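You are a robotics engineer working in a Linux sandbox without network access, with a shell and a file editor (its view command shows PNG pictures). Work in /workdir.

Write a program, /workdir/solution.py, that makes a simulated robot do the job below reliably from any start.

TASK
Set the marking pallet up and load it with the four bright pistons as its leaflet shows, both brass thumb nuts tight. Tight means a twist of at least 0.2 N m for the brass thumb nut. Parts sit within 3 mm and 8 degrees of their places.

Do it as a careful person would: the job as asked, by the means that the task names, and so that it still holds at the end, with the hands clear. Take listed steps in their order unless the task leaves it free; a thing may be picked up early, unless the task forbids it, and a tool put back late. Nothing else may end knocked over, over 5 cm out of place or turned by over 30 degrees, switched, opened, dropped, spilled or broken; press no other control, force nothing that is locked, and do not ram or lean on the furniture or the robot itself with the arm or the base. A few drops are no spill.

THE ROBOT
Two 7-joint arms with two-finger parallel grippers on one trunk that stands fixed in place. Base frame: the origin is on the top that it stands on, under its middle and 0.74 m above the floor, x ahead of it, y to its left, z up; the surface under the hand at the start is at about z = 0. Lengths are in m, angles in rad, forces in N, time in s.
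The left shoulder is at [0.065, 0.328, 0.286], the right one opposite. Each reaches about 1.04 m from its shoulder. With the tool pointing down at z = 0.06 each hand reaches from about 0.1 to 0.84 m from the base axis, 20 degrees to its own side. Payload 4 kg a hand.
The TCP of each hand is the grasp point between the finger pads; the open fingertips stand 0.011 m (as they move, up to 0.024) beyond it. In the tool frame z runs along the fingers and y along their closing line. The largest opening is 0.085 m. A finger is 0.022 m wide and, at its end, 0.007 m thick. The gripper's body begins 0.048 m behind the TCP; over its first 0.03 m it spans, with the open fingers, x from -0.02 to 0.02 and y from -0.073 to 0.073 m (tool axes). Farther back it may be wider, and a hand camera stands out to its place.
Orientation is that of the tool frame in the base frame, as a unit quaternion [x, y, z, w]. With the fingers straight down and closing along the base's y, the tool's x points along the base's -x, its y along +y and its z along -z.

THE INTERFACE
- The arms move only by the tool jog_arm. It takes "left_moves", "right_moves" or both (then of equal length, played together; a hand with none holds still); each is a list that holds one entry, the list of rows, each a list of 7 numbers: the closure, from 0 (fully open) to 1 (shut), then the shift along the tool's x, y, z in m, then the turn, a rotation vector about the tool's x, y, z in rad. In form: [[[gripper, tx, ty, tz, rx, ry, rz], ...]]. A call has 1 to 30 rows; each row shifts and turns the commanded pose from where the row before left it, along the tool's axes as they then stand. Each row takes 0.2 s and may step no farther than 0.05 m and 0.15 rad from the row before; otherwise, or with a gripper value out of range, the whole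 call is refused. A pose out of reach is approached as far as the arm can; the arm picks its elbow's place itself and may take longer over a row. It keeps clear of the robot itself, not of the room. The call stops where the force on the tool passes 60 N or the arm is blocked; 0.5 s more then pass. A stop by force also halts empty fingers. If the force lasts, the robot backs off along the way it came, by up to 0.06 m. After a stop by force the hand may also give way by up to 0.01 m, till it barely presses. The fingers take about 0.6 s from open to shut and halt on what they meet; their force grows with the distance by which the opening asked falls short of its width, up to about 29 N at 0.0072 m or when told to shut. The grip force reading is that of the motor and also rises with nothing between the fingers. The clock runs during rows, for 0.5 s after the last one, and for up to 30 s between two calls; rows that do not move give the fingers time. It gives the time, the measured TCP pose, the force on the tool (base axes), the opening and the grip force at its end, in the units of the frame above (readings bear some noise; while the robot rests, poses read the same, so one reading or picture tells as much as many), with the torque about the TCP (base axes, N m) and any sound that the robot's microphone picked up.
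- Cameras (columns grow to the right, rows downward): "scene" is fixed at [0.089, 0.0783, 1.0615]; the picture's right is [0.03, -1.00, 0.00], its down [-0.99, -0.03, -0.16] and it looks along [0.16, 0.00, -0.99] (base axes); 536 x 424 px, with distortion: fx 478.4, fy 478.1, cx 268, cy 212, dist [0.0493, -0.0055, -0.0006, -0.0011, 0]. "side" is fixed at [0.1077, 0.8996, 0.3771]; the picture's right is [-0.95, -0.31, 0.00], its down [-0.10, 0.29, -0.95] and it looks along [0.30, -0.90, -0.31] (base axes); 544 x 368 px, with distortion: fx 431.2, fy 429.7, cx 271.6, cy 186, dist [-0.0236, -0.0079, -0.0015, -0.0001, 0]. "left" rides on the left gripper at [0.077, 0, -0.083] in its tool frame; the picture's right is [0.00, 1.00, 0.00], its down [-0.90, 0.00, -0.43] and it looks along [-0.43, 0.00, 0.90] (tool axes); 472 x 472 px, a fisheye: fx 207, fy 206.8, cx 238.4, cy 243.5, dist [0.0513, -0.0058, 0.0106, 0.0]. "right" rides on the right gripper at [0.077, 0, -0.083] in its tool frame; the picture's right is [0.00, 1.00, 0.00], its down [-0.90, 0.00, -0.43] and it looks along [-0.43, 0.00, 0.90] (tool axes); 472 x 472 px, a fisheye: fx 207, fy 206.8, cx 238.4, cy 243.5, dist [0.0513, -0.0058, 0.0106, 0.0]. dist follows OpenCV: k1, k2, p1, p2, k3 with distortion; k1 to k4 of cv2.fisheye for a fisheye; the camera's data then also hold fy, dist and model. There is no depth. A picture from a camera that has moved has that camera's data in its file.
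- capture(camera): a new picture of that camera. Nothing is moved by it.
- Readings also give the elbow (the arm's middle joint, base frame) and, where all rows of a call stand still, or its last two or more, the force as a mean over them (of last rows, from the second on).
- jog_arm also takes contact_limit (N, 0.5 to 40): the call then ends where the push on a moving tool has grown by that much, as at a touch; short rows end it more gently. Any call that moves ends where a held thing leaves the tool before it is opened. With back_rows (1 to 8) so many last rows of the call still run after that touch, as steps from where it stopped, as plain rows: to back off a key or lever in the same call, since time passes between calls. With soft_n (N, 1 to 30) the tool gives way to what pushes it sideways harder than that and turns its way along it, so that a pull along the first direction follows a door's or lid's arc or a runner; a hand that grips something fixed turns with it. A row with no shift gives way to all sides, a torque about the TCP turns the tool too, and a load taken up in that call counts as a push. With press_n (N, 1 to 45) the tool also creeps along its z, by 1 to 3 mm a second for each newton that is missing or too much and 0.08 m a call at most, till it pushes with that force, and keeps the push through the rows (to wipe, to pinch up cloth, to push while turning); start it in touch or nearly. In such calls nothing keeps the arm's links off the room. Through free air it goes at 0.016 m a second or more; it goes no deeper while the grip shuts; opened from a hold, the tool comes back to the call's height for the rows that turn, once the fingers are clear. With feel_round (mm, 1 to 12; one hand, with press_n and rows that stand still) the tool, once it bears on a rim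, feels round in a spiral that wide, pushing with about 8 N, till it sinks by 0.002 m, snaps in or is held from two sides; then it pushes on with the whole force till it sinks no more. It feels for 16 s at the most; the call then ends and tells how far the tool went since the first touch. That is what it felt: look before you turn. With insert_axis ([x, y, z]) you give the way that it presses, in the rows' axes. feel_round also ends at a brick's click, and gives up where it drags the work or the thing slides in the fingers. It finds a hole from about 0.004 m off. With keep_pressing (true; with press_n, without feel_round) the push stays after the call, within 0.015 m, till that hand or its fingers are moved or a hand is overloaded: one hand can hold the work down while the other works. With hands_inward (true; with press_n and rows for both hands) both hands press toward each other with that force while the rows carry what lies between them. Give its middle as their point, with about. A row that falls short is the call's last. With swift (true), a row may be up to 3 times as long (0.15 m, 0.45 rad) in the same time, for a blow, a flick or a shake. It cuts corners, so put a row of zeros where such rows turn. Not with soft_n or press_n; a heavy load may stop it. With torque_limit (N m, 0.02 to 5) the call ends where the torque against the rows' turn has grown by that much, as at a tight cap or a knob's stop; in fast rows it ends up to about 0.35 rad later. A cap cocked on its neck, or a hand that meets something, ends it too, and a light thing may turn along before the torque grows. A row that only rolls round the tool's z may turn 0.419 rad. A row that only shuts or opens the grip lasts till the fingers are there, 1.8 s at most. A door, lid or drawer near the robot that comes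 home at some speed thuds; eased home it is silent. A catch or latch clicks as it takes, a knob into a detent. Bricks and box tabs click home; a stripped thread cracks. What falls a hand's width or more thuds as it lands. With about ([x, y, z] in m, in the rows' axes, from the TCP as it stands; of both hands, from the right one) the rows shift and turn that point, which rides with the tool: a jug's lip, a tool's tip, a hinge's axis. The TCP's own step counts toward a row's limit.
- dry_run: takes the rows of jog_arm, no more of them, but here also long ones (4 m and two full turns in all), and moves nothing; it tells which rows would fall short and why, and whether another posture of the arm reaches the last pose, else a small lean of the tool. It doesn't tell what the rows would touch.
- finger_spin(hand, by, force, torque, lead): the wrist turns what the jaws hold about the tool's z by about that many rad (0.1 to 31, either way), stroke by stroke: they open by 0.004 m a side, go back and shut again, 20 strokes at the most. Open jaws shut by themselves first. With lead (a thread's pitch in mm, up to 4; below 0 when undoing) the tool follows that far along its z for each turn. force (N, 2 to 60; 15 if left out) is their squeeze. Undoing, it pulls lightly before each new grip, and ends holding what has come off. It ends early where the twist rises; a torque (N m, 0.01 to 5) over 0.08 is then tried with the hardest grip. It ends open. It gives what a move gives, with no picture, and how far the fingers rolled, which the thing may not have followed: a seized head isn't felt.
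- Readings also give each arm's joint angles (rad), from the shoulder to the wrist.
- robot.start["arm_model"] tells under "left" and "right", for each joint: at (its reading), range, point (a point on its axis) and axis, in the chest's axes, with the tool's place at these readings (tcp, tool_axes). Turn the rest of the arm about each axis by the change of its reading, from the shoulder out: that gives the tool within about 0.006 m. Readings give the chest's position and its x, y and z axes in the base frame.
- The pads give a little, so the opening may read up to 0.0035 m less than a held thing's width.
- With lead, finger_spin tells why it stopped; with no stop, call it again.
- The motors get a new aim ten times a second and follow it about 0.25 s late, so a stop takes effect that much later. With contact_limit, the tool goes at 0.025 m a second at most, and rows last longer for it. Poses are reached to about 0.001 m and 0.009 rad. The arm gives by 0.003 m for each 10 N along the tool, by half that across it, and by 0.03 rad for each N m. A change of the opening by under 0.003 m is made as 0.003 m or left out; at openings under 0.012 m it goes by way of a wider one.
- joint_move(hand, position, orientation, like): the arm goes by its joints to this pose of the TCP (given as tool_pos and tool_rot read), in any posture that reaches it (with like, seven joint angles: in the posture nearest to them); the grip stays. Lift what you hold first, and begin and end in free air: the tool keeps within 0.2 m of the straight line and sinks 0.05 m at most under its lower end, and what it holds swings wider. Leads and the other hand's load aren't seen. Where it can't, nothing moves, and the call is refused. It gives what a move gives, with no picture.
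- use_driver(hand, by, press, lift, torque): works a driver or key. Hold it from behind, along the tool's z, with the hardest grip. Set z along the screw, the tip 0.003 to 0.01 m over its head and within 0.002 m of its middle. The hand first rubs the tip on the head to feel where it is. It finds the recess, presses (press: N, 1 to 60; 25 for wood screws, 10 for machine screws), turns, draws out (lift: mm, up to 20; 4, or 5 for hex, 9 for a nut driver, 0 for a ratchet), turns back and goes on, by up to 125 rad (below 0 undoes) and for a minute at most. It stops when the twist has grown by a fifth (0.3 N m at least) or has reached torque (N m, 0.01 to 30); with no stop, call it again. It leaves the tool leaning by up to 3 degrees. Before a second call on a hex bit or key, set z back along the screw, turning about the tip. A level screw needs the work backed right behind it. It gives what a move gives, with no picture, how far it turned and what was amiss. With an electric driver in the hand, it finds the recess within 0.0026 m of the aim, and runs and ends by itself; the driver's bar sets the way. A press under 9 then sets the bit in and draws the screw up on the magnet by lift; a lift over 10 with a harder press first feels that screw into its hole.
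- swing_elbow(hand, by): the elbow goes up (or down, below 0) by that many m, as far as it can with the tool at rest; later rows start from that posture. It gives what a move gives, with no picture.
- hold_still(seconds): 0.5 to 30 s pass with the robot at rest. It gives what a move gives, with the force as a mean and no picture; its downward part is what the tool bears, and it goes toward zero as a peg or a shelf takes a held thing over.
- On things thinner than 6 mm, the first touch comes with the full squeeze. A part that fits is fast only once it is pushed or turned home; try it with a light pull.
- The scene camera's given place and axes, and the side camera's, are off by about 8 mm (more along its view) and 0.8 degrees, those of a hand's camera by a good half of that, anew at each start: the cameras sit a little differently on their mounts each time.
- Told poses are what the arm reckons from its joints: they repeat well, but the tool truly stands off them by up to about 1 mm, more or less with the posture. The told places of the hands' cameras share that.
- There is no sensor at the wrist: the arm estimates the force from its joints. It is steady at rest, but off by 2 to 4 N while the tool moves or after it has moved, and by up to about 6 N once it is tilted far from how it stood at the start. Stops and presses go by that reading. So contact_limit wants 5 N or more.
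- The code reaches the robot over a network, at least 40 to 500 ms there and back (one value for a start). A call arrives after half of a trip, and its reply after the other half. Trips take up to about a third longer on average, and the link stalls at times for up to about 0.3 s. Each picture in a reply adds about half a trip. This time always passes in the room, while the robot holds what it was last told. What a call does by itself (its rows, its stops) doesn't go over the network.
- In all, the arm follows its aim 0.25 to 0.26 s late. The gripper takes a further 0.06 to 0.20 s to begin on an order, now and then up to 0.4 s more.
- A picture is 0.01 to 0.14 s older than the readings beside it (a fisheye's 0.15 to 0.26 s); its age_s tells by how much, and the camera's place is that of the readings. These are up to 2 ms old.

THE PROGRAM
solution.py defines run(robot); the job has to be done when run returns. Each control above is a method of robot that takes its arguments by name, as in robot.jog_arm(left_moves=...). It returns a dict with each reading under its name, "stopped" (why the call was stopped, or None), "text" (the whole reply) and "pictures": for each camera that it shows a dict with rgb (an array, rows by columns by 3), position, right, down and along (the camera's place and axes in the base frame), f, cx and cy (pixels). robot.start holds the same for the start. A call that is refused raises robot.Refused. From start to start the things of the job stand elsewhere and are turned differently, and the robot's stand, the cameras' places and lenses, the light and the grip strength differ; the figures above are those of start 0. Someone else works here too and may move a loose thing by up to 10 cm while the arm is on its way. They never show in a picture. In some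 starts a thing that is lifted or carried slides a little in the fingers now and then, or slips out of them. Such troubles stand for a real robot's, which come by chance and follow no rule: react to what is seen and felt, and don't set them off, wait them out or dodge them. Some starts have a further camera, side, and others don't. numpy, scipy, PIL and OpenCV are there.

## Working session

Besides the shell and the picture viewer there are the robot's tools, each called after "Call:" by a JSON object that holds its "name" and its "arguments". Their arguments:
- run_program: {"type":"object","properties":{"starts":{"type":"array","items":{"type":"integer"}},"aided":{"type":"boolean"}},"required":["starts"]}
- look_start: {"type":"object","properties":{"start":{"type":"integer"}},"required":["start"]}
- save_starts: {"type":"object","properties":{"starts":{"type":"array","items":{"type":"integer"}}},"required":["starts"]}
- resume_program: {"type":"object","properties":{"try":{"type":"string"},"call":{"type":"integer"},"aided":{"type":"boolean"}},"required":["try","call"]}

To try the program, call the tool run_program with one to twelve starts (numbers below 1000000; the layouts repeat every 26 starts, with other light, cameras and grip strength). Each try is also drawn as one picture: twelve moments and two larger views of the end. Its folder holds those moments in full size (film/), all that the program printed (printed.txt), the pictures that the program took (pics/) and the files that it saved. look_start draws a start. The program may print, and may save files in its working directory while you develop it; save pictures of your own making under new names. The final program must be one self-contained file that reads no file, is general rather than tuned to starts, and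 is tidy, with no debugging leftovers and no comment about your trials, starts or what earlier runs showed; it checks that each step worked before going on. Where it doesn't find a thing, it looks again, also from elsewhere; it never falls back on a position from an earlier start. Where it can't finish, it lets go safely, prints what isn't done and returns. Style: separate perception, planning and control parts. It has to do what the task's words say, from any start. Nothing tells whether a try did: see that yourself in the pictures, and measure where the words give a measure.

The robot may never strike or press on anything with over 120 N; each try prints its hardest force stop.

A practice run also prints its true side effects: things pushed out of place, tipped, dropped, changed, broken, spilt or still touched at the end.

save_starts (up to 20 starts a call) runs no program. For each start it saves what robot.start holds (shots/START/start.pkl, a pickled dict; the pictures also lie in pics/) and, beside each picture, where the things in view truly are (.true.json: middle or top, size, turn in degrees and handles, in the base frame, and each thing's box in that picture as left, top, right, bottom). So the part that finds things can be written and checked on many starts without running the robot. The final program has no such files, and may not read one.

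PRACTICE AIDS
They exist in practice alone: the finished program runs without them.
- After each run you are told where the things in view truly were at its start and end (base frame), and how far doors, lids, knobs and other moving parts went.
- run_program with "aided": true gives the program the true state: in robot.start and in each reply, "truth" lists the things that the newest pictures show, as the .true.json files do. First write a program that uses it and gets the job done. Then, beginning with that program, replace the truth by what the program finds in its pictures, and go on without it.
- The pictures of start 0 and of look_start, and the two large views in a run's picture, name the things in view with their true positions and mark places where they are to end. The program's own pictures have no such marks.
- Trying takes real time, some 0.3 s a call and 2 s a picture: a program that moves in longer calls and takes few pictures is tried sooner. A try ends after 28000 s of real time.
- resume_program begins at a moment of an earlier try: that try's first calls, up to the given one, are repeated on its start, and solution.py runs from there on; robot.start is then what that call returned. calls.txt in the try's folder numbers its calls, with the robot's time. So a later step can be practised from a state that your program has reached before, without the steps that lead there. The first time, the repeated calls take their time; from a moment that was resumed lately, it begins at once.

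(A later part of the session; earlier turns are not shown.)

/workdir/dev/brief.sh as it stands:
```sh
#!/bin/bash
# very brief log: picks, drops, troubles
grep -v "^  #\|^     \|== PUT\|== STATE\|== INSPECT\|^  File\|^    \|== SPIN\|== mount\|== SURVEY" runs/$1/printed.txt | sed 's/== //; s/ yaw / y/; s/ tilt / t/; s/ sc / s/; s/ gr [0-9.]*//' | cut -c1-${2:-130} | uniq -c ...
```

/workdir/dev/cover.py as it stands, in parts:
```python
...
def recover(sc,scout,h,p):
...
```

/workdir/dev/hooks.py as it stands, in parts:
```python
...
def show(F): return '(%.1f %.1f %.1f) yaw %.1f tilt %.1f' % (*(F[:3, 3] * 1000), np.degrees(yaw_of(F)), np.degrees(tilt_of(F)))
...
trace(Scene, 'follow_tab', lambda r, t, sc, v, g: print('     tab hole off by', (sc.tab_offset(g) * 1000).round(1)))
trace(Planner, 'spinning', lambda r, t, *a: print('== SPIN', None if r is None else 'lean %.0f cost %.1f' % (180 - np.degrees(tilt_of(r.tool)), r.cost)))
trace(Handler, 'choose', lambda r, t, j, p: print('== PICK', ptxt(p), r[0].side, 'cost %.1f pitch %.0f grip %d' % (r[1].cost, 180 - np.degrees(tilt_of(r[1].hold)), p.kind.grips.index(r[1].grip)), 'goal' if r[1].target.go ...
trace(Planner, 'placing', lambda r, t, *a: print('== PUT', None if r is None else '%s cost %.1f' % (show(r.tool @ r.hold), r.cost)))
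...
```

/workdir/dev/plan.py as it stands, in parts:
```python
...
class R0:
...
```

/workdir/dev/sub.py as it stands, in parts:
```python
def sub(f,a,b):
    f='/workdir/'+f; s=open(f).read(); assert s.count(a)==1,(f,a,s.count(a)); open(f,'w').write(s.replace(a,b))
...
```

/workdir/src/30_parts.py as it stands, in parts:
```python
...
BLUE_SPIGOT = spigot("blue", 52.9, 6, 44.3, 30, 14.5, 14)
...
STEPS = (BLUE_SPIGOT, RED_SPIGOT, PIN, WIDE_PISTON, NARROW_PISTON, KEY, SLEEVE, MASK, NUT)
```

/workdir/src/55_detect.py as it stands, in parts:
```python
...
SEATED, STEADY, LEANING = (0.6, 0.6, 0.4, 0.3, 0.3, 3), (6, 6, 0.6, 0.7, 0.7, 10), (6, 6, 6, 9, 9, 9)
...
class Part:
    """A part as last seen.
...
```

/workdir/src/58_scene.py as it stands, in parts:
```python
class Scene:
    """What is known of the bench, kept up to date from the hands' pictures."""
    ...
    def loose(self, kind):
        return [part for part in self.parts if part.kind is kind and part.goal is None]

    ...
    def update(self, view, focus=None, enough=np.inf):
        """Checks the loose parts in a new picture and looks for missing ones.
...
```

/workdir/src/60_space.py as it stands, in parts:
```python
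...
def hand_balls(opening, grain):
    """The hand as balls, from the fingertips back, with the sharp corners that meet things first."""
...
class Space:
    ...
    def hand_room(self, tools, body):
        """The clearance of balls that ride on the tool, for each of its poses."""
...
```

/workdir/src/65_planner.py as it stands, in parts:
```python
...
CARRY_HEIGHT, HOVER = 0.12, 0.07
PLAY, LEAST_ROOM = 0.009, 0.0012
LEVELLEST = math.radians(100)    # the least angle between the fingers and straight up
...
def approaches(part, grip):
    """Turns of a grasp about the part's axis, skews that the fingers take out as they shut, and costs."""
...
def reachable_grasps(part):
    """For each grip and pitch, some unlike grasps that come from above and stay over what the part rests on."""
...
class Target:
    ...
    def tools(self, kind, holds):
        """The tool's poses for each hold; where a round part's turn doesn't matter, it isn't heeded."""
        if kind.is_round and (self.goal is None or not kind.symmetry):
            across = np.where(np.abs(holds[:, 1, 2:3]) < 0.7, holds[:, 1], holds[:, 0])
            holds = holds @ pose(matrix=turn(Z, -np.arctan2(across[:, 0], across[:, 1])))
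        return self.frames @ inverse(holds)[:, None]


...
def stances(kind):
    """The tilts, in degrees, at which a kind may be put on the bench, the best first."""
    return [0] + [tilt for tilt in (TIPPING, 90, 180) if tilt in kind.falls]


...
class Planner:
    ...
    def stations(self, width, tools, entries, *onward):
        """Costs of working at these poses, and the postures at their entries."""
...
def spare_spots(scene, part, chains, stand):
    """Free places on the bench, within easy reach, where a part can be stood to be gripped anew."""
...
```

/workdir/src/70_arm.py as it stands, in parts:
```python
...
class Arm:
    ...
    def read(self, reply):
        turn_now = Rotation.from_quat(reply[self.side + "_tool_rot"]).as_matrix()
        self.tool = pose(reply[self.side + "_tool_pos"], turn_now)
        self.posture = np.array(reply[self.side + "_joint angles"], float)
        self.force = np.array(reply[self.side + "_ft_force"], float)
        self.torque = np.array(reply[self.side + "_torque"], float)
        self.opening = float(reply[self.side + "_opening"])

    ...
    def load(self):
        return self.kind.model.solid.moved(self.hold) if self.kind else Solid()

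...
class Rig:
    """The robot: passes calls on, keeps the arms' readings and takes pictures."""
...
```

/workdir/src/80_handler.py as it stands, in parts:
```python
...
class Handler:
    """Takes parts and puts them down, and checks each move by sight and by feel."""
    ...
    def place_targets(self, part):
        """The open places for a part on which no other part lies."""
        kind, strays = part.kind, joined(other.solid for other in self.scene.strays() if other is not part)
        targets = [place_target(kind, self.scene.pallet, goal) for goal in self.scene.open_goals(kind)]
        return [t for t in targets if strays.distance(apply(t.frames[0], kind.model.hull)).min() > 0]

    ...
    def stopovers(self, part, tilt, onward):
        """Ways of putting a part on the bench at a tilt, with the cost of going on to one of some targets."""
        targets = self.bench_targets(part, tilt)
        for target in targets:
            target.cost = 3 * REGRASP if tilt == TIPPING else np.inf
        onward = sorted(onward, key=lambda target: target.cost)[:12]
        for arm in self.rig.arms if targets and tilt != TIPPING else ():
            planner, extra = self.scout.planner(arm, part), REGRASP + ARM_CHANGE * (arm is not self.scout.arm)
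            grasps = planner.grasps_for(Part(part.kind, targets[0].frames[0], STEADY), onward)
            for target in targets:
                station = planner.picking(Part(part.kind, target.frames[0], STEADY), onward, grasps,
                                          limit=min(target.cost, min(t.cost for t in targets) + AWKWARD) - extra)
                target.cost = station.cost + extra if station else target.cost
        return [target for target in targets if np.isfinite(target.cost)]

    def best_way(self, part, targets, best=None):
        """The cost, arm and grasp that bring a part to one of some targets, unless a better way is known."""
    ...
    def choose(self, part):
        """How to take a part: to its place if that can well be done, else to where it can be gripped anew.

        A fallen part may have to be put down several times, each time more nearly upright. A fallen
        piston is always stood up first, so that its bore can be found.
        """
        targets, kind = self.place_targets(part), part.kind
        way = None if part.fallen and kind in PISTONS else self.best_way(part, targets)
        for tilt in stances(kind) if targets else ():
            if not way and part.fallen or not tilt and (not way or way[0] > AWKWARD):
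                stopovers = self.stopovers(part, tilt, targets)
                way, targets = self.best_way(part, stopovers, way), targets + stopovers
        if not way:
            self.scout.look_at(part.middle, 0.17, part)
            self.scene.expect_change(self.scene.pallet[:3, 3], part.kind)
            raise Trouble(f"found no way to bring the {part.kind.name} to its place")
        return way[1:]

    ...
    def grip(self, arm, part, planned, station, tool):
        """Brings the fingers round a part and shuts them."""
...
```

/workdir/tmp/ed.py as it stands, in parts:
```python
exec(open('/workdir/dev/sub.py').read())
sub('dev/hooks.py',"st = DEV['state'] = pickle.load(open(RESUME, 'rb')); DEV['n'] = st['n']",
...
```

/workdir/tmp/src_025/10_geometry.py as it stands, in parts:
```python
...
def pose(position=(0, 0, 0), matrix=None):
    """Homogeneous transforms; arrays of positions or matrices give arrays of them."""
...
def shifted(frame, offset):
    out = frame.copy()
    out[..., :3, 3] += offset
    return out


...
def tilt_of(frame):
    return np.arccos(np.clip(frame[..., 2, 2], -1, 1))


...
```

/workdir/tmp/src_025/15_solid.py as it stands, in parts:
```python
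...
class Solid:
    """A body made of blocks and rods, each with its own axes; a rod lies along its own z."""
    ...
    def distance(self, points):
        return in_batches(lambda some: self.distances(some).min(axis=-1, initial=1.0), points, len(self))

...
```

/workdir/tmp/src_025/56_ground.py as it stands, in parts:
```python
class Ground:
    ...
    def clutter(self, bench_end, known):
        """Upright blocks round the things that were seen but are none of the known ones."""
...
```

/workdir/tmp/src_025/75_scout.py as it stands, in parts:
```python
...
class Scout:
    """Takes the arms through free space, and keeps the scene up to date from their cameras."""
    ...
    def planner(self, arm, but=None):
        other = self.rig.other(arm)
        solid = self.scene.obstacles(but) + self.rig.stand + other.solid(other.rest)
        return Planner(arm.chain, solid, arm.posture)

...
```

```bash
cd /workdir && cat src/60_space.py src/25_hand.py && cat dev/lib.py | head -30
```

```text
# ======================================================================================
# Planning: free space, postures and routes
# ======================================================================================

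SWIVELS = np.radians([0, -15, 15, -30, 30, -50, 50, -75, 75])
LEVERS = np.array([0.7, 0.7, 0.45, 0.55, 0.25, 0.33, 0.1])
LINK_RADII = np.array([0.066] * 4 + [0.06] * 5 + [0.05] * 2)
RAISED = np.array([0, 0.1, 0, 1.15, 0, 1.75, 0])
ROUTE_MARGIN, SIGHT = 0.014, 0.03


@functools.lru_cache(maxsize=None)
def hand_balls(opening, grain):
    """The hand as balls, from the fingertips back, with the sharp corners that meet things first."""
    hand = hand_solid(opening)
    corners = [(x * PAD_WIDTH / 2, y * (opening / 2 + out), fingertip(opening), 0)
               for x in (-1, 1) for y in (-1, 1) for out in (0, 0.007)]
    corners += [np.array(corner) * MM for corner in ((-37, 0, -86, 3), (37, 0, -86, 3), (93, 0, -75, 3))]
    body = np.vstack([hand.balls(grain), camera_mounts().balls(0.014), corners])
    return body[np.argsort(-body[:, 2])]


def travel(a, b):
    """About how far the arm's farthest points go between two postures."""
    return norm((a - b) * LEVERS)


class Space:
    """What one arm has to keep clear of, and the postures and routes that do."""

    def __init__(self, chain, solid):
        self.chain, self.solid = chain, solid

    def hand_room(self, tools, body):
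        """The clearance of balls that ride on the tool, for each of its poses."""
        room = np.full(tools.shape[:-2], SIGHT)
        for chunk in np.array_split(body, -(-len(body) // 48)):
            points = apply(tools, chunk[:, :3])
            near = self.solid.around(points, chunk[:, 3].max() + SIGHT)
            room = np.minimum(room, (near.distance(points) - chunk[:, 3]).min(axis=-1))
        return room

    def arm_room(self, q, body):
        """The clearance of the links from the room, and of the hand from the upper arm."""
        shoulder, elbow, wrist, tool = (v[..., None, :] if v.shape[-1] == 3 else v for v in self.chain.joints(q))
        back = apply(tool, [-0.17 * Z])
        points = np.concatenate([a + np.array(shares)[:, None] * (b - a) for a, b, shares in (
            (shoulder, elbow, (0.45, 0.63, 0.82, 1)), (elbow, wrist, (0.2, 0.4, 0.6, 0.8, 1)),
            (wrist, back, (0.5, 1)))], axis=-2)
        room = (self.solid.around(points, 0.1).distance(points) - LINK_RADII).min(axis=-1)
        hand, upper = apply(tool, body[:, :3]) - shoulder, elbow - shoulder
        share = np.clip(np.sum(hand * upper, axis=-1) / self.chain.upper ** 2, 0, 1)
        own = norm(hand - share[..., None] * upper) - body[:, 3] - LINK_RADII[0]
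        return np.minimum(room, own.min(axis=-1))

    def room(self, q, body):
        return np.minimum(self.arm_room(q, body), self.hand_room(self.chain.tool(q), body))

    def postures(self, tools, *onward):
        """For each pose the easiest posture and its cost, and those at poses that follow from it."""
        body = hand_balls(0.04, 0.02)
        found = np.zeros((1 + len(onward), len(tools), 7))
        costs = np.full(len(tools), np.inf)
        reach = norm(tools[:, :3, 3] - self.chain.hand * tools[:, :3, 2] - self.chain.shoulder)
        possible = (reach > 0.235) & (reach < self.chain.upper + self.chain.fore - 0.004)
        for swivel in SWIVELS:
            todo = np.nonzero(possible & (costs > swivel ** 2 + 0.25))[0]
            if not len(todo):
                break
            q, good = self.chain.solve(tools[todo], swivel)
            chain = [q]
            for goals in onward:
                there, miss = self.chain.refine(q, goals[todo], 4)
                good &= (miss < MM) & (np.abs(there - q).max(axis=-1) < 1.0)
                chain.append(there)
            chain = np.array(chain)
            slack = self.chain.slack(chain).min(axis=0)
            room = self.arm_room(chain, body).min(axis=0)
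            cost = (swivel ** 2 + np.sum(ramp(slack, 0.25, 0.0) ** 2, axis=-1)
                    + ramp(chain[..., 3].min(axis=0), 0.6, 0.1) + ramp(room, SIGHT, 0.0))
            better = good & (slack.min(axis=-1) > 0.04) & (room > 0.004) & (cost < costs[todo])
            costs[todo[better]], found[:, todo[better]] = cost[better], chain[:, better]
        return costs, *found

    def route(self, start, goal, body):
        """Postures between which straight moves of the joints are free, or None."""
        ends = np.array([start, goal])
        end_room = self.room(ends, body)

        def is_free(q):
            away = np.stack([travel(q, end) for end in ends], axis=-1)
            return self.room(q, body) > np.minimum(ROUTE_MARGIN, (end_room - 2 * MM + 0.05 * away).min(axis=-1))

        nodes, verdicts = ends, {}
        for vias in self.detours(ends):
            vias = vias[(self.chain.slack(vias).min(axis=-1) > 0.05) & is_free(vias)]
            nodes = np.vstack([nodes, vias[:40]])
            lengths = travel(nodes[:, None], nodes) + 0.05
            for edge, free in verdicts.items():
                lengths[edge] = lengths[edge[::-1]] = lengths[edge] if free else np.inf
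            for _ in range(80):
                reached, previous = dijkstra(lengths, indices=1, return_predecessors=True)
                if np.isinf(reached[0]):
                    break
                path = [0]
                while path[-1] != 1:
                    path.append(int(previous[path[-1]]))
                for edge in zip(path, path[1:]):
                    if edge not in verdicts:
                        a, b = nodes[list(edge)]
                        steps = np.linspace(a, b, 3 + int(np.abs(a - b) @ LEVERS / 0.025))
                        verdicts[edge] = verdicts[edge[::-1]] = is_free(steps).all()
                    if not verdicts[edge]:
                        lengths[edge] = lengths[edge[::-1]] = np.inf
                        break
                else:
                    return nodes[path[1:]]
        return None

    def detours(self, ends):
        """Ever wilder postures to pass through: the straight way lifted, then drawn in, then any."""
        line = np.linspace(*ends, 5)
        tools = self.chain.tool(line)
        yield np.vstack([self.chain.refine(line, shifted(tools, lift * Z))[0] for lift in (0.03, 0.07, 0.13, 0.22)])
        yield np.vstack([line + share * (RAISED - line) * [0, 1, 1, 1, 1, 1, 0] for share in (0.4, 0.7, 1)])
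        chance = np.random.default_rng(0)
        for spread in (0.25, 0.5, 0.8, 1.1):
            yield ends[0] + chance.random((120, 1)) * (ends[1] - ends[0]) + chance.normal(0, spread, (120, 7))
FULL_OPENING = 0.0853
PAD_WIDTH, PAD_LENGTH = 0.022, 0.0375
HAND_CAMERA = np.array([0.077, 0.0, -0.083])


def fingertip(opening):
    """How far the fingertips stand beyond the TCP; they move on an arc as they shut."""
    return math.sqrt(0.0575 ** 2 - (0.037 - (FULL_OPENING - opening) / 2) ** 2) - 0.033


def hand_solid(opening):
    """The fingers, their links and the palm, in the tool's axes."""
    inner, tip = opening / 2 / MM, fingertip(opening) / MM
    shut = 0.8 * (1 - opening / FULL_OPENING)
    crank = (30.6 + 31.7 * math.cos(shut - 0.12), -83.5 + 31.7 * math.sin(shut - 0.12))
    heel, knuckle = (inner + 7.5, tip - 44.5), (inner + 25.5, tip - 51)
    links = [((13.2, -77.5), heel, 19.5), (heel, knuckle, 14), ((inner + 9, tip - 32), knuckle, 8),
             (knuckle, crank, 14), ((30.6, -83.5), crank, 14)]
    finger = (block((-11, 11), (inner, inner + 7), (tip - 37.5, tip))
              + block((-8.5, 8.5), (inner + 7, inner + 14), (tip - 45, tip - 5)))
    for a, b, half_width in links:
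        a, b = np.array([0, *a]) * MM, np.array([0, *b]) * MM
        finger += piece((a + b) / 2, (half_width * MM, 6 * MM, norm(b - a) / 2 + 5 * MM),
                        axes=turn(X, math.atan2(a[1] - b[1], b[2] - a[2])))
    palm = (block((-20, 20), (-24, 24), (-80, -53.5)) + block((-30, 30), (-40, 40), (-100, -72))
            + rod(78, (-150, -84)))
    return finger + finger.moved(flat_pose(0, 0, 0, np.pi)) + palm


def camera_mounts():
    """The hand's camera on its bracket and the wrist's own sensor head, in the tool's axes."""
    return (block((64, 96), (-15, 15), (-102, -72)) + block((30, 80), (-8, 8), (-125, -100))
            + block((30, 85), (-50, 50), (-175, -140)))


def stand_solid(chains):
    """What never moves of the robot: the camera boom and the columns of the arms."""
    boom = (rod(104, (0, 60)) + block((-140, 62), (-32, 32), (55, 115))
            + bar((-0.11, 0, 0.1), (-0.3, 0, 0.72), 0.035) + bar((-0.3, 0, 0.72), (0.0, 0, 0.92), 0.05))
    return boom + joined(bar(c.shoulder * [1, 1, 0], c.shoulder + 0.05 * Z, 0.049) for c in chains)


def arm_solid(chain, q):
    """The links of one arm, from the shoulder to the back of the hand."""
    shoulder, elbow, wrist, tool = chain.joints(q)
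    links = [(shoulder, elbow, 0.058), (elbow, wrist, 0.052), (wrist, apply(tool, -0.19 * Z), 0.046)]
    return joined(bar(a - unit(b - a) * r, b + unit(b - a) * r, r) for a, b, r in links)
import glob,pickle,sys,json,time
sys.path.insert(0,"/workdir"); from tools_truth import truth,start
for f in sorted(glob.glob('/workdir/src/*.py')): exec(compile(open(f).read(),f,'exec'))
np.set_printoptions(precision=3,suppress=True,linewidth=200)
def rec(f):
    d=pickle.load(open(f,'rb')); v=View(d['pic'],robot_of(d['r'],eye=d['pic']['position'])); v.tool=d['T']; v.op=d['op']; v.hand=hand_solid(d['op']).moved(d['T']); v.r=d['r']; return v
S0=start(0); CH={s:Chain(S0['arm_model'][s],S0['chest position']) for s in('left','right')}
def robot_of(r,eye):
    out=stand_solid(CH.values())
    for s in CH:
        T=pose(r[s+'_tool_pos'],Rotation.from_quat(r[s+'_tool_rot']).as_matrix())
        out+=arm_solid(CH[s],np.array(r[s+'_joint angles']))+(hand_solid(r[s+'_opening'])+camera_mounts()).moved(T)
    return out[out.distances(np.array(eye,float))>.012]
def start_views(s):
    r=start(s); return [View(p,robot_of(r,p['position'])) for p in r['pictures'].values()]
def crop(v,c,half,n=450,gamma=1):
    uv=v.project(c); h=half/v.pixel_size(c); s=n/(2*h)
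    M=np.array([[s,0,n/2-s*uv[0]],[0,s,n/2-s*uv[1]]])
    im=cv2.warpAffine(v.bytes.astype(np.float32) if hasattr(v,"bytes") else v.rgb,M,(n,n),flags=cv2.INTER_CUBIC)
    return (255*np.clip(im/255,0,1)**gamma).astype(np.uint8)[...,::-1].copy(),M
def overlay(v,model,F,blockers,half=None,n=450,gamma=.7,c=None):
    im,M=crop(v,apply(F,model.middle) if c is None else c,half or model.radius*1.15,n,gamma)
    e=find_edges(v,model,F,blockers,1.5)
    for p,h,t in zip(v.project(e.points)@M[:,:2].T+M[:,2],e.hits(),e.weights>.5):
        cv2.circle(im,(int(p[0]*8),int(p[1]*8)),12 if t else 8,((0,255,0) if t else (255,255,0)) if h>.5 else (255,0,255),-1,cv2.LINE_AA,3)
    return im
def grid(ims,cols):
    ims=list(ims)
    while len(ims)%cols: ims.append(np.zeros_like(ims[0]))
    return np.vstack([np.hstack(ims[i:i+cols]) for i in range(0,len(ims),cols)])
```

```bash
cd /workdir && cat src/70_arm.py src/75_scout.py
```

```text
# ======================================================================================
# Control: the arms
# ======================================================================================

LEG, SHORT_LEG = 1.1, 0.09


class Trouble(Exception):
    """A step did not go as planned; it may go better when tried again."""


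class Arm:
    """One arm's readings and moves, and what it holds."""

    def __init__(self, rig, side, start):
        self.rig, self.side = rig, side
        self.chain = Chain(start["arm_model"][side], start["chest position"])
        self.read(start)
        self.aim, self.closure = self.tool, 0.0
        self.mount = self.rest = self.kind = self.grip = self.hold = None

    def read(self, reply):
        turn_now = Rotation.from_quat(reply[self.side + "_tool_rot"]).as_matrix()
        self.tool = pose(reply[self.side + "_tool_pos"], turn_now)
        self.posture = np.array(reply[self.side + "_joint angles"], float)
        self.force = np.array(reply[self.side + "_ft_force"], float)
        self.torque = np.array(reply[self.side + "_torque"], float)
        self.opening = float(reply[self.side + "_opening"])

    def solid(self, posture=None):
        if posture is None:
            return arm_solid(self.chain, self.posture) + (hand_solid(self.opening) + camera_mounts()).moved(self.tool)
        hand = hand_solid(FULL_OPENING) + camera_mounts()
        return arm_solid(self.chain, posture) + hand.moved(self.chain.tool(posture))

    def facing(self, point):
        """The yaw that points from this arm's base to a point."""
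        return math.atan2(*(point - self.chain.shoulder)[1::-1])

    def load(self):
        return self.kind.model.solid.moved(self.hold) if self.kind else Solid()

    def balls(self):
        return np.vstack([hand_balls(round(self.opening, 3), 0.012), self.load().balls(0.008)])

    def has_lost_load(self):
        width = self.grip.width if self.kind else 0.0
        return self.opening < min(width - 0.004, 0.6 * width + 0.01)

    def play(self, rows, **options):
        """Plays rows of shifts and turns; gives why they were stopped, if they were."""
        for first in range(0, len(rows), 30):
            moves = [[[self.closure, *map(float, row)] for row in rows[first:first + 30]]]
            reply = self.rig.call("jog_arm", **{self.side + "_moves": moves}, **options)
            if reply["stopped"] or "commanded pose" in reply["text"] or "press_n" in options:
                self.aim = self.tool
                return reply["stopped"] or "the pose was not reached"
        return None

    def jog(self, goal, step=0.03, spin=0.12, pause=0, **options):
        """Goes straight to a pose; gives why it was stopped, if it was."""
        distance, angle = gap(self.aim, goal)
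        way = between(self.aim, goal, np.linspace(0, 1, 2 + int(max(distance / step, angle / spin))))
        rows = [(*move[:3, 3], *rotvec(move[:3, :3])) for move in inverse(way[:-1]) @ way[1:]]
        start, self.aim = self.aim, goal
        stopped = self.play(rows + [np.zeros(6)] * pause, **options)
        if stopped and "row's line" in stopped and distance > MM:
            self.aim = between(start, goal, (self.tool - start)[:3, 3] @ (goal - start)[:3, 3] / distance ** 2)
        return stopped

    def rise(self, height, **options):
        stopped = self.jog(shifted(self.aim, height * Z), **options)
        if height > 0.02 and gap(self.aim, self.tool)[0] > 1.4 * MM:
            self.aim = self.tool
        return stopped

    def set_opening(self, opening):
        self.closure = float(np.clip(1 - opening / FULL_OPENING, 0, 1))
        self.play([np.zeros(6)])

    def follow(self, route):
        """Goes by the joints from posture to posture; tells whether it got there."""
        for posture in route:
            legs = 1 + int(np.abs(posture - self.posture)[:6].max() / LEG)
            if not all(self.move_joints(leg) for leg in np.linspace(self.posture, posture, legs + 1)[1:]):
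                return False
        return True

    def move_joints(self, posture, splits=4):
        """One straight move of the joints. If it is refused it is made in halves, and the last bit by rows."""
        tool = self.chain.tool(posture)
        try:
            stopped = self.rig.call(
                "joint_move", hand=self.side, position=tool[:3, 3].tolist(), like=posture.tolist(),
                orientation=Rotation.from_matrix(tool[:3, :3]).as_quat().tolist())["stopped"]
            self.aim = self.tool if stopped else tool
        except Trouble:
            if travel(posture, self.posture) > SHORT_LEG:
                halves = ((self.posture + posture) / 2, posture)
                return splits > 0 and all(self.move_joints(half, splits - 1) for half in halves)
            stopped = self.jog(tool, step=0.01, contact_limit=12)
        elbows = self.chain.joints(np.array([posture, self.posture]))[1]
        return not stopped and norm(elbows[0] - elbows[1]) < 0.07 and gap(self.tool, tool)[0] < 0.012

    def feel_for_hole(self, force, radius):
        """Presses the held part straight down and feels round till it sinks."""
        self.play([np.zeros(6)] * 2, press_n=force, feel_round=radius / MM, insert_axis=(-self.tool[2, :3]).tolist())

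    def spin(self, angle, torque, pitch):
        """Screws what lies between the fingers on; tells whether it came to a stop."""
        reply = self.rig.call("finger_spin", hand=self.side, by=angle, force=15, torque=torque, lead=pitch)
        self.aim, self.closure = self.tool, 1 - self.opening / FULL_OPENING
        return "twist" in reply["text"]

    def make_room_to_roll(self, angle):
        """Rolls the open hand back if its last joint is too near its limit to roll on by an angle."""
        if self.posture[6] + angle > self.chain.high[6] - 0.1:
            self.jog(self.aim @ flat_pose(0, 0, 0, -angle))


class Rig:
    """The robot: passes calls on, keeps the arms' readings and takes pictures."""

    def __init__(self, robot):
        self.robot = robot
        self.arms = [Arm(self, side, robot.start) for side in ("left", "right")]
        self.stand = stand_solid([arm.chain for arm in self.arms])

    def call(self, name, **arguments):
        try:
            reply = getattr(self.robot, name)(**arguments)
        except self.robot.Refused as refusal:
            raise Trouble(f"the robot refused {name}: {refusal}") from refusal
        for arm in self.arms:
            arm.read(reply)
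        return reply

    def other(self, arm):
        return next(other for other in self.arms if other is not arm)

    def view(self, picture):
        body = self.stand + joined(arm.solid() for arm in self.arms)
        return View(picture, body[body.distances(np.array(picture["position"], float)) > 0.012])

    def capture(self, camera):
        return self.view(self.robot.capture(camera=camera)["pictures"][camera])

    def look(self, arm):
        view = self.capture(arm.side)
        if arm.mount is not None:
            view.frame, view.trust = view.told @ arm.mount, 1
        return view
# ======================================================================================
# Control: getting about and looking
# ======================================================================================

CALIBRATION_VIEWS = ((0.36, 0, 0, (0, 0)), (0.25, -70, 0, (0, 22)), (0.19, -150, 0, (-12, 0)),
                     (0.25, 0, -15, (10, 0)), (0.25, 70, 0, (0, -22)))
INSPECTION_VIEWS = ((0.24, 0, 0, (0, 24)), (0.24, 0, 0, (0, -24)))
PLAIN_BORE = 0.6


class Scout:
    """Takes the arms through free space, and keeps the scene up to date from their cameras."""

    def __init__(self, robot):
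        self.rig, self.scene = Rig(robot), Scene()
        self.cameras = list(robot.start["pictures"])
        self.first_views = [self.rig.view(picture) for picture in robot.start["pictures"].values()]
        self.arm = None

    def planner(self, arm, but=None):
        other = self.rig.other(arm)
        solid = self.scene.obstacles(but) + self.rig.stand + other.solid(other.rest)
        return Planner(arm.chain, solid, arm.posture)

    def reach(self, arm, posture):
        """Takes an arm to a posture by a free route; tells whether it got there."""
        for _ in range(3):
            solid = self.scene.obstacles() + self.rig.stand + self.rig.other(arm).solid()
            route = Space(arm.chain, solid).route(arm.posture, posture, arm.balls())
            if route is not None and arm.follow(route):
                return True
            self.check_load(arm)
            if arm.tool[2, 3] < 2 * CARRY_HEIGHT:
                arm.rise(0.03, step=0.005, contact_limit=12)
            elif route is None:
                break
        return False

    def go(self, arm, posture):
        if not self.reach(arm, posture):
            raise Trouble("found no way for the arm")
        self.check_load(arm)

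    def check_load(self, arm):
        if arm.has_lost_load():
            kind, arm.kind = arm.kind, None
            self.scene.expect_change(arm.tool[:3, 3], kind)
            raise Trouble(f"the {kind.name} slipped out of the fingers")

    def park(self, arm):
        if travel(arm.posture, arm.rest) > 0.1:
            self.go(arm, arm.rest)

    def employ(self, arm):
        """Clears the way for one arm, and measures its camera if that is still to do."""
        self.park(self.rig.other(arm))
        if arm.mount is None:
            self.calibrate(arm)
        self.arm = arm

    def view_from(self, arm, point, distance, **wishes):
        """A picture of a point, or None if the arm can't get where it would show it."""
        posture = self.planner(arm).vantage(point, distance, **wishes)
        if posture is None or not self.reach(arm, posture):
            return None
        arm.set_opening(FULL_OPENING)
        return self.rig.look(arm)

    def look_at(self, point, distance, focus=None, **wishes):
        view = self.view_from(self.arm, point, distance, **wishes)
        if view:
            self.scene.update(view, focus if focus and self.scene.in_sight(view, focus) else None)

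    def find_bore(self, piston):
        """Looks at a standing piston from the sides, first where its pin bore seems to be, till that shows plainly."""
        facing = self.arm.facing(piston.middle)
        for side in facing + np.radians([45, -45, 90, 0, 70]):
            if piston.bore >= PLAIN_BORE or piston.fallen or piston not in self.scene.parts:
                return
            side = yaw_of(piston.frame) + np.pi / 2 if piston.bore > 0 else side
            turns = {sign: wrap(side - sign * math.radians(70) - facing, np.pi) for sign in (-1, 1)}
            sign = min(turns, key=lambda sign: abs(turns[sign]))
            self.look_at(piston.middle, 0.2, piston, yaw=facing + turns[sign], bearing=np.radians([-20, sign * 45]))

    def pallet_views(self, arm, layout, offset=0.0):
        """Pictures of the pallet from distances, yaws, pitches and bearings; yaw 0 faces away from the arm."""
        centre = self.scene.pallet[:3, 3]
        views = [self.view_from(arm, centre, distance, yaw=arm.facing(centre) + offset + math.radians(yaw),
                                pitch=math.radians(pitch), bearing=np.radians(bearing))
                 for distance, yaw, pitch, bearing in layout]
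        return [view for view in views if view]

    def calibrate(self, arm):
        """Measures a hand's camera on the pallet, and the pallet with it."""
        scene = self.scene
        for offset in (0.0, 0.5, -0.5):
            views = self.pallet_views(arm, CALIBRATION_VIEWS, offset)
            if len(views) < 3:
                continue
            pallet = scene.pallet if scene.views else levelled(find_pallet(views[0]).frame)
            mount, fit = calibrate([(view, view.blockers + scene.solids()) for view in views], pallet)
            if fit.support > 0.7:
                break
        else:
            raise Trouble(f"the {arm.side} hand's camera could not be measured")
        arm.mount = mount
        scene.set_pallet(fit.frame)
        for view in views:
            view.trust = 1
        if not scene.views:
            scene.read_layout(self.first_views + views)
        for view in views:
            scene.update(view)

    def find_layout(self):
        """Finds the pallet; where the arms may hide it, they are drawn up and aside for another look."""
        self.scene.read_layout(self.first_views)
        for _ in range(2):
            if self.scene.pallet is None:
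                for arm in self.rig.arms:
                    arm.jog(shifted(arm.aim, [0, math.copysign(0.1, arm.chain.shoulder[1]), 0.04]), contact_limit=12)
                self.first_views = [self.rig.capture(camera) for camera in self.cameras]
                self.scene.read_layout(self.first_views)
        if self.scene.pallet is None:
            raise Trouble("found no pallet")

    def survey(self):
        """Finds the pallet, the kit board and all the parts."""
        scene = self.scene
        self.find_layout()
        for arm in self.rig.arms:
            arm.rest = rest_posture(arm.chain, scene.obstacles() + self.rig.stand)
        self.employ(min(self.rig.arms, key=lambda arm: -arm.chain.shoulder[1] * scene.middle()[1]))
        if scene.kit is not None:
            for along in (0.1, -0.06):
                self.look_at(scene.kit[:3, 3] + along * X, 0.26)
        self.search(STEPS, scene.middle())

    def search(self, kinds, near):
        """Follows hints and looks over the bench, from a point outward, till none of some kinds is missing."""
        scene, spots, checked = self.scene, self.scene.ground.spots, []
        wanted = (scene.obstacles()[1:].distance(spots + 0.03 * Z) > 0) & (self.rig.stand.distance(spots) > 0.01)
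        wanted &= (spots[..., 1] < scene.bench_end) & (spots[..., 1] > scene.bench_end - 0.9)
        while missing := [kind for kind in kinds if scene.missing(kind)]:
            hints = [hint for hint in scene.hints(missing, near) if all(norm(hint[0] - p) > 0.04 for p in checked)]
            if hints:
                point, part = hints[0]
                checked.append(point)
                self.look_at(point, 0.17, part)
            elif (spot := scene.ground.next_search(wanted, near)) is not None:
                self.look_at(spot, 0.27)
            else:
                return

    def inspect(self):
        """Looks at the pallet from two sides, and checks that what was seated still is."""
        square = wrap(yaw_of(self.scene.pallet) + np.pi / 2 - self.arm.facing(self.scene.pallet[:3, 3]), np.pi)
        views = self.pallet_views(self.arm, INSPECTION_VIEWS, square)
        for view in views:
            self.scene.follow_pallet(view)
        self.scene.check_seated(views)
        for view in views:
            self.scene.update(view)
```

```bash
cd /workdir && cat > dev/why.py <<'EOF'
"""state_fake(run, n) -> sc, scout, h from a saved state, for offline planning"""
import sys; ARGV=sys.argv[1:]; sys.argv=sys.argv[:1]
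exec(open('/workdir/dev/cover.py').read())
def state_fake(name,n):
    f=[f for f in sorted(glob.glob('/workdir/runs/%s/state_*.pkl'%name),key=lambda f:int(f.split('_')[-1][:-4])) if int(f.split('_')[-1][:-4])<=n][-1]; st=pickle.load(open(f,'rb')); sc=Scene()
    vars(sc).update(st['scene']); sc.clutter=Solid(**st['clutter']); vars(sc.ground).update(st['ground']); sc.ground.filled=sc.ground.filled.astype(int)
    for k,F,steady,score,grain,g,*_ in st['parts']: sc.parts.append(Part(STEPS[k],F,STEADY if steady else LEANING,score,0,grain,STEPS[k].goals[g[0]] if g else None))
    scout=Scout.__new__(Scout); R=R0(0); R.start={**R.start,**st['start']}; scout.rig=Rig(R); scout.scene=sc; scout.look_at=lambda *a,**k:None
    for a in scout.rig.arms:
        vars(a).update(st['arms'][a.side]); a.posture=a.rest
        if a.side==st['arm']: scout.arm=a
    return sc,scout,Handler(scout)
EOF
cat > tmp/t.py <<'EOF'
exec(open('/workdir/dev/why.py').read())
sc,scout,h=state_fake('026_start7',62)
for p in sc.loose(BLUE_SPIGOT): print(show(p.frame),p.score,p.fallen)
p=[p for p in sc.loose(BLUE_SPIGOT) if p.fallen][0]
print('clutter',len(sc.clutter.centre), sc.clutter.distance(p.middle), 'kit',show(sc.kit),'pallet',show(sc.pallet))
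G=reachable_grasps(p)
for arm in scout.rig.arms:
  pl=scout.planner(arm,p)
  for gs in G:
    if not gs: continue
    best=[]
    for g in gs:
        spins,skews,_=approaches(p,g.grip); tools=p.frame@skews@spins@g.tool
        ok=tilt_of(tools)>LEVELLEST
        room=pl.space.hand_room(tools,hand_balls(g.grip.width+PLAY,0))
        c,_=pl.stations(g.grip.width,tools,tools@pose(-HOVER*Z),shifted(tools,.03*Z))
        best.append((room[ok].max(initial=-1),c.min()))
    print(arm.side,BLUE_SPIGOT.grips.index(gs[0].grip),'pitch %.0f'%(180-np.degrees(tilt_of(gs[0].tool))),len(gs),'room %.1f'%(1e3*max(b[0] for b in best)),'cost %.1f'%min(b[1] for b in best))
EOF
python3 tmp/t.py 2>&1 | awk '{ if ($0 !~ /room -[0-9][0-9]/) print }' | head -70
```

```text
(274.7 262.9 20.0) yaw 0.1 tilt 0.0 0.9191860988992536 False
(162.1 178.3 25.4) yaw 88.0 tilt 176.3 0.973040229318522 True
clutter 15 0.45175305356759154 kit (312.3 298.5 20.0) yaw 90.0 tilt 0.0 pallet (286.9 70.1 18.0) yaw -88.7 tilt 0.0
left 2 pitch 155 10 room 0.1 cost inf
left 2 pitch 135 10 room 1.1 cost inf
left 2 pitch 122 10 room 1.1 cost inf
left 2 pitch 110 4 room 2.1 cost inf
left 2 pitch 135 10 room -7.0 cost inf
left 2 pitch 155 10 room -0.1 cost inf
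left 2 pitch 180 10 room 0.4 cost inf
left 3 pitch 155 10 room 4.8 cost 1.6
left 3 pitch 135 10 room 7.9 cost 2.7
left 3 pitch 122 10 room 10.7 cost inf
left 3 pitch 110 10 room -0.2 cost inf
left 3 pitch 135 10 room -0.1 cost inf
left 3 pitch 155 10 room 4.8 cost 1.6
left 3 pitch 180 10 room 3.8 cost inf
left 4 pitch 155 10 room 3.2 cost inf
left 4 pitch 135 10 room 3.0 cost inf
left 4 pitch 122 10 room 4.9 cost inf
left 4 pitch 110 10 room 4.4 cost inf
left 4 pitch 122 10 room -9.7 cost inf
left 4 pitch 135 10 room 3.0 cost inf
left 4 pitch 155 10 room 3.2 cost inf
left 4 pitch 180 10 room 1.9 cost inf
left 5 pitch 155 10 room -2.0 cost inf
left 5 pitch 135 10 room -4.5 cost inf
left 5 pitch 122 10 room -4.5 cost inf
left 5 pitch 110 10 room -4.4 cost inf
left 5 pitch 122 10 room -6.6 cost inf
left 5 pitch 135 10 room -4.5 cost inf
left 5 pitch 155 10 room -2.0 cost inf
left 5 pitch 180 10 room 1.5 cost inf
left 6 pitch 155 10 room 0.3 cost inf
left 6 pitch 135 10 room 1.4 cost 3.3
left 6 pitch 122 10 room 1.3 cost inf
left 6 pitch 110 4 room 3.5 cost inf
left 6 pitch 135 10 room -1.9 cost inf
left 6 pitch 155 10 room 0.5 cost inf
left 6 pitch 180 10 room 1.4 cost inf
right 2 pitch 155 10 room 0.1 cost inf
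right 2 pitch 135 10 room 1.1 cost inf
right 2 pitch 122 10 room 1.1 cost inf
right 2 pitch 110 4 room 2.1 cost inf
right 2 pitch 135 10 room -7.0 cost inf
right 2 pitch 155 10 room -0.1 cost inf
right 2 pitch 180 10 room 0.4 cost inf
right 3 pitch 155 10 room 4.8 cost 1.1
right 3 pitch 135 10 room 7.9 cost 2.7
right 3 pitch 122 10 room 10.7 cost inf
right 3 pitch 110 10 room -0.2 cost inf
right 3 pitch 135 10 room -0.1 cost inf
right 3 pitch 155 10 room 4.8 cost 1.1
right 3 pitch 180 10 room 3.8 cost 0.7
right 4 pitch 155 10 room 3.2 cost 1.2
right 4 pitch 135 10 room 3.0 cost 2.4
right 4 pitch 122 10 room 4.9 cost 3.4
right 4 pitch 110 10 room 4.4 cost inf
right 4 pitch 122 10 room -9.7 cost inf
right 4 pitch 135 10 room 3.0 cost 2.4
right 4 pitch 155 10 room 3.2 cost 1.2
right 4 pitch 180 10 room 1.9 cost 0.9
right 5 pitch 155 10 room -2.0 cost inf
right 5 pitch 135 10 room -4.5 cost inf
right 5 pitch 122 10 room -4.5 cost inf
right 5 pitch 110 10 room -4.4 cost inf
right 5 pitch 122 10 room -6.6 cost inf
right 5 pitch 135 10 room -4.5 cost inf
right 5 pitch 155 10 room -2.0 cost inf
right 5 pitch 180 10 room 1.5 cost 0.9
```

```bash
cd /workdir && cat src/56_ground.py && cat > tmp/t.py <<'EOF'
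exec(open('/workdir/dev/why.py').read())
sc,scout,h=state_fake('026_start7',62)
p=[p for p in sc.loose(BLUE_SPIGOT) if p.fallen][0]
T=h.place_targets(p); print(len(T))
print('spots',spare_spots(sc,p,[a.chain for a in scout.rig.arms],scout.rig.stand))
for tilt in stances(p.kind):
    t=time.time(); S=h.stopovers(p,tilt,T); print(tilt,len(S),[round(s.cost,1) for s in S][:10],'%.1fs'%(time.time()-t)); t=time.time()
    w=h.best_way(p,S); print('  way',w and w[0],'%.1fs'%(time.time()-t)); T=T+S
EOF
python3 tmp/t.py 2>&1 | tail -30
```

```text
class Ground:
    """Where the bench has been seen bare, and where something unknown stands on it."""

    PITCH, LEVELS = 0.01, np.array([0.004, 0.025, 0.05, 0.08])

    def __init__(self):
        x, y = np.arange(-0.04, 0.75, self.PITCH), np.arange(-0.6, 1.15, self.PITCH)
        self.cells = np.stack(np.meshgrid(x, y, self.LEVELS, indexing="ij"), axis=-1)
        self.spots = self.cells[:, :, 0] * [1, 1, 0]
        self.bare = np.zeros(self.cells.shape[:3], bool)
        self.filled = np.zeros(self.cells.shape[:3], int)
        self.searched = np.zeros(self.cells.shape[:2], bool)

    def note(self, view, known):
        """Wood frees all that lies before it; anything else that isn't known may fill it."""
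        explained = view.covered_by(known.grown(4 * MM))
        wood = cv2.blur(view.layer("wood"), (3, 3))
        pixels = view.project(self.cells)
        usable = (view.sample(view.unblocked(), pixels) > 0.99) & (view.pixel_size(self.cells) < 2.6 * MM)
        usable &= unit(view.eye - self.cells)[..., 2] > 0.35
        self.bare |= usable & (view.sample(wood, pixels) > 0.5)
        self.filled += usable & (view.sample(np.maximum(wood, explained), pixels) < 0.2)
        inner = cv2.erode(view.unblocked(), np.ones((41, 41)), borderValue=0)
        near = usable[..., 1] & (view.pixel_size(self.spots) < 1.9 * MM) & (view.sample(inner, pixels[..., 1, :]) > 0.99)
        near[near] = known.entry(view.eye, self.cells[..., 1, :][near]) > 0.9
        self.searched |= near

    def clutter(self, bench_end, known):
        """Upright blocks round the things that were seen but are none of the known ones."""
        solid = (self.filled > 0) & ~self.bare
        foot = solid[..., 0] & (self.spots[..., 1] < bench_end - 0.03) & (self.spots[..., 0] > 0.02)
        foot[foot] = known.distance(self.cells[..., 0, :][foot]) > 0.02
        foot = ndimage.binary_opening(foot, np.ones((2, 2)))
        heights = np.append(0, self.LEVELS + 0.02)[np.cumprod(solid, axis=-1).sum(axis=-1)] * foot
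        blocks = []
        for i, j in np.unique(np.argwhere(foot) // 4, axis=0) * 4:
            tile = np.s_[i:i + 4, j:j + 4]
            points = self.spots[tile][foot[tile]]
            low, high = points.min(axis=0) - self.PITCH / 2, points.max(axis=0) + self.PITCH / 2
            high[2] = np.percentile(heights[tile][foot[tile]], 75)
            blocks.append(piece((low + high) / 2, (high - low) / 2))
        return joined(blocks)

    def bare_spots(self):
        return self.spots[ndimage.binary_erosion(self.bare[..., 0], iterations=3)]

    def next_search(self, wanted, near):
        """The middle of the best patch that is wanted and not yet searched; it then counts as searched."""
        unseen = ndimage.gaussian_filter((wanted & ~self.searched).astype(float), 0.06 / self.PITCH)
        if unseen.max() < 0.05:
            return None
        worth = unseen * np.exp(-norm(self.spots - near) / 0.15) * (unseen >= 0.05)
        spot = self.spots[np.unravel_index(np.argmax(worth), worth.shape)]
        self.searched |= norm(self.spots - spot) < 0.08
        return spot
2
spots [array([0.53, 0.42, 0.  ]), array([ 0.04, -0.14,  0.  ]), array([ 0.55, -0.27,  0.  ]), array([ 0.47, -0.35,  0.  ])]
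0 32 [np.float64(2.6), np.float64(2.6), np.float64(2.6), np.float64(2.6), np.float64(2.6), np.float64(2.6), np.float64(2.6), np.float64(2.6), np.float64(2.9), np.float64(2.9)] 12.8s
  way None 0.1s
60 32 [6.0, 6.0, 6.0, 6.0, 6.0, 6.0, 6.0, 6.0, 6.0, 6.0] 0.0s
  way None 2.6s
180 0 [] 0.3s
  way None 0.0s
```

```bash
cd /workdir && cat dev/sub.py && python3 - <<'EOF'
exec(open('dev/sub.py').read())
sub('src/80_handler.py','''        onward = sorted(onward, key=lambda target: target.cost)[:12]
''','')
sub('src/80_handler.py','''        return [target for target in targets if np.isfinite(target.cost)]

    def best_way''','''        return sorted((target for target in targets if np.isfinite(target.cost)), key=lambda target: target.cost)

    def best_way''')
sub('src/80_handler.py','''self.best_way(part, stopovers, way), targets + stopovers''','''self.best_way(part, stopovers, way), targets + stopovers[:16]''')
EOF
cat > tmp/t.py <<'EOF'
exec(open('/workdir/dev/why.py').read())
sc,scout,h=state_fake('026_start7',62)
p=[p for p in sc.loose(BLUE_SPIGOT) if p.fallen][0]
print(recover(sc,scout,h,p))
EOF
python3 tmp/t.py 2>&1 | tail -30
```

```text
def sub(f,a,b):
    f='/workdir/'+f; s=open(f).read(); assert s.count(a)==1,(f,a,s.count(a)); open(f,'w').write(s.replace(a,b))
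def cut(f,a,b,new):
    f='/workdir/'+f; s=open(f).read(); assert s.count(a)==1,(f,a,s.count(a)); i=s.index(a); j=s.index(b,i+1) if b else len(s); open(f,'w').write(s[:i]+new+s[j:])
['l31.9/g3/p155/l24>180/l25(31s)', 'l20.8/g4/p110/l70>60/l50(16s)', 'l1.1/g0/p0/l13>GOAL/l0(1s)']
```

```bash
cd /workdir && dev/brief.sh 025_start1 150 | sed -n 1,200p | grep -n -i "piston\|key\|nut\|GIVE" | head -70
```

```text
23:PICK wide piston (229.5 46.9 -0.0) y-47.8 t0.0 s0.94 S bore 8.9 right cost 0.4 pitch 0 goal 0.7s
24:DROP wide piston (248.5 72.3 95.5) y-50.8 t3.0
25:the wide piston slipped out of the fingers
26:PICK wide piston (248.4 76.1 0.0) y-46.9 t0.0 s1.07 S bore 1.2 right cost 0.3 pitch 0 goal 0.1s
27:PICK wide piston (101.6 37.6 -0.0) y75.9 t0.0 s0.92 S bore 9.6 right cost 1.2 pitch 8 goal 1.4s
28:PICK narrow piston (145.5 163.3 -0.0) y39.7 t0.0 s1.05 S bore 12.0 right cost 0.3 pitch 0 goal 0.7s
29:DROP narrow piston (151.1 161.3 100.0) y37.2 t2.8
30:the narrow piston slipped out of the fingers
31:PICK narrow piston (172.1 -52.9 0.0) y-9.2 t0.0 s0.98 S bore 8.5 right cost 0.4 pitch 8 goal 0.3s
32:PICK narrow piston (195.3 175.1 0.0) y38.0 t0.0 s1.03 S bore 1.7 right cost 0.5 pitch 8 goal 0.5s
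33:PICK key (474.9 428.2 20.0) y87.7 t0.0 s0.98 S right cost 3.1 pitch 30 goal 1.4s
34:DROP key (459.2 407.9 44.2) y94.4 t4.3
35:the key slipped out of the fingers
36:     10 found no way to bring the key to its place
37:GIVE UP key
49:PICK thumb nut (502.0 554.6 20.0) y0.6 t0.0 s1.02 S left cost 0.5 pitch 0 goal 0.7s
50:DROP thumb nut (500.1 544.7 103.3) y5.0 t12.4
51:the thumb nut slipped out of the fingers
52:PICK thumb nut (501.2 499.2 20.0) y-0.3 t0.0 s1.05 S left cost 0.5 pitch 0 goal 0.3s
54:PICK thumb nut (541.3 526.7 -5.1) y-92.1 t3.4 s0.76 L left cost 2.2 pitch 0 goal 1.3s
55:the thumb nut slipped out of the fingers
56:PICK thumb nut (549.6 510.5 -0.0) y-0.1 t0.0 s0.86 S left cost 1.5 pitch 0 goal 1.0s
57:the thumb nut is not where it was seen
58:      8 found no way to bring the thumb nut to its place
59:GIVE UP thumb nut
60:The pallet is set up and loaded; both nuts are tight.
```

```bash
cd /workdir && ls runs | tail -12; grep -v "^  #" runs/027_start1/printed.txt | cut -c1-170 | head -40; grep -n "== STATE" runs/025_start1/printed.txt | sed -n 14,40p | tr '\n' ' '
```

```text
023_start18
023_start2
023_start25
023_start5
023_start9
024_start9
025_start0
025_start1
025_start3
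025_start7
026_start7
027_start1
== STATE 520 key
== INSPECT
     pallet sup 0.96 n 282 d [-0.3 -0.   0.1] r [ 0.  0. -0.]
     pallet sup 0.96 n 281 d [-0.  -0.1  0.1] r [0. 0. 0.]
     + key (494.0 378.9 10.9) yaw 52.4 tilt 78.7 sc 0.81 gr 1.61 L
     + narrow piston (159.3 666.8 21.7) yaw -74.2 tilt 90.0 sc 0.73 gr 1.99 S bore 0.0
Not done: 2 x narrow piston, 1 x key, 2 x spacer sleeve, 1 x mask plate, 2 x thumb nut
real 16 s cpu 5 s calls 531
551:== STATE 342 index pin 607:== STATE 377 wide piston 625:== STATE 389 wide piston 668:== STATE 418 wide piston 710:== STATE 446 narrow piston 727:== STATE 457 narrow piston 762:== STATE 480 narrow piston 806:== STATE 509 key 823:== STATE 520 key 842:== STATE 532 key 857:== STATE 541 key 872:== STATE 550 key 887:== STATE 559 key 902:== STATE 568 key 917:== STATE 577 key 932:== STATE 586 key 947:== STATE 595 key 962:== STATE 604 key 978:== STATE 613 spacer sleeve 1007:== STATE 633 spacer sleeve 1042:== STATE 656 spacer sleeve 1055:== STATE 664 spacer sleeve 1103:== STATE 697 mask plate 1120:== STATE 708 mask plate 1164:== STATE 737 thumb nut 1185:== STATE 751 thumb nut 1220:== STATE 774 thumb nut 
```

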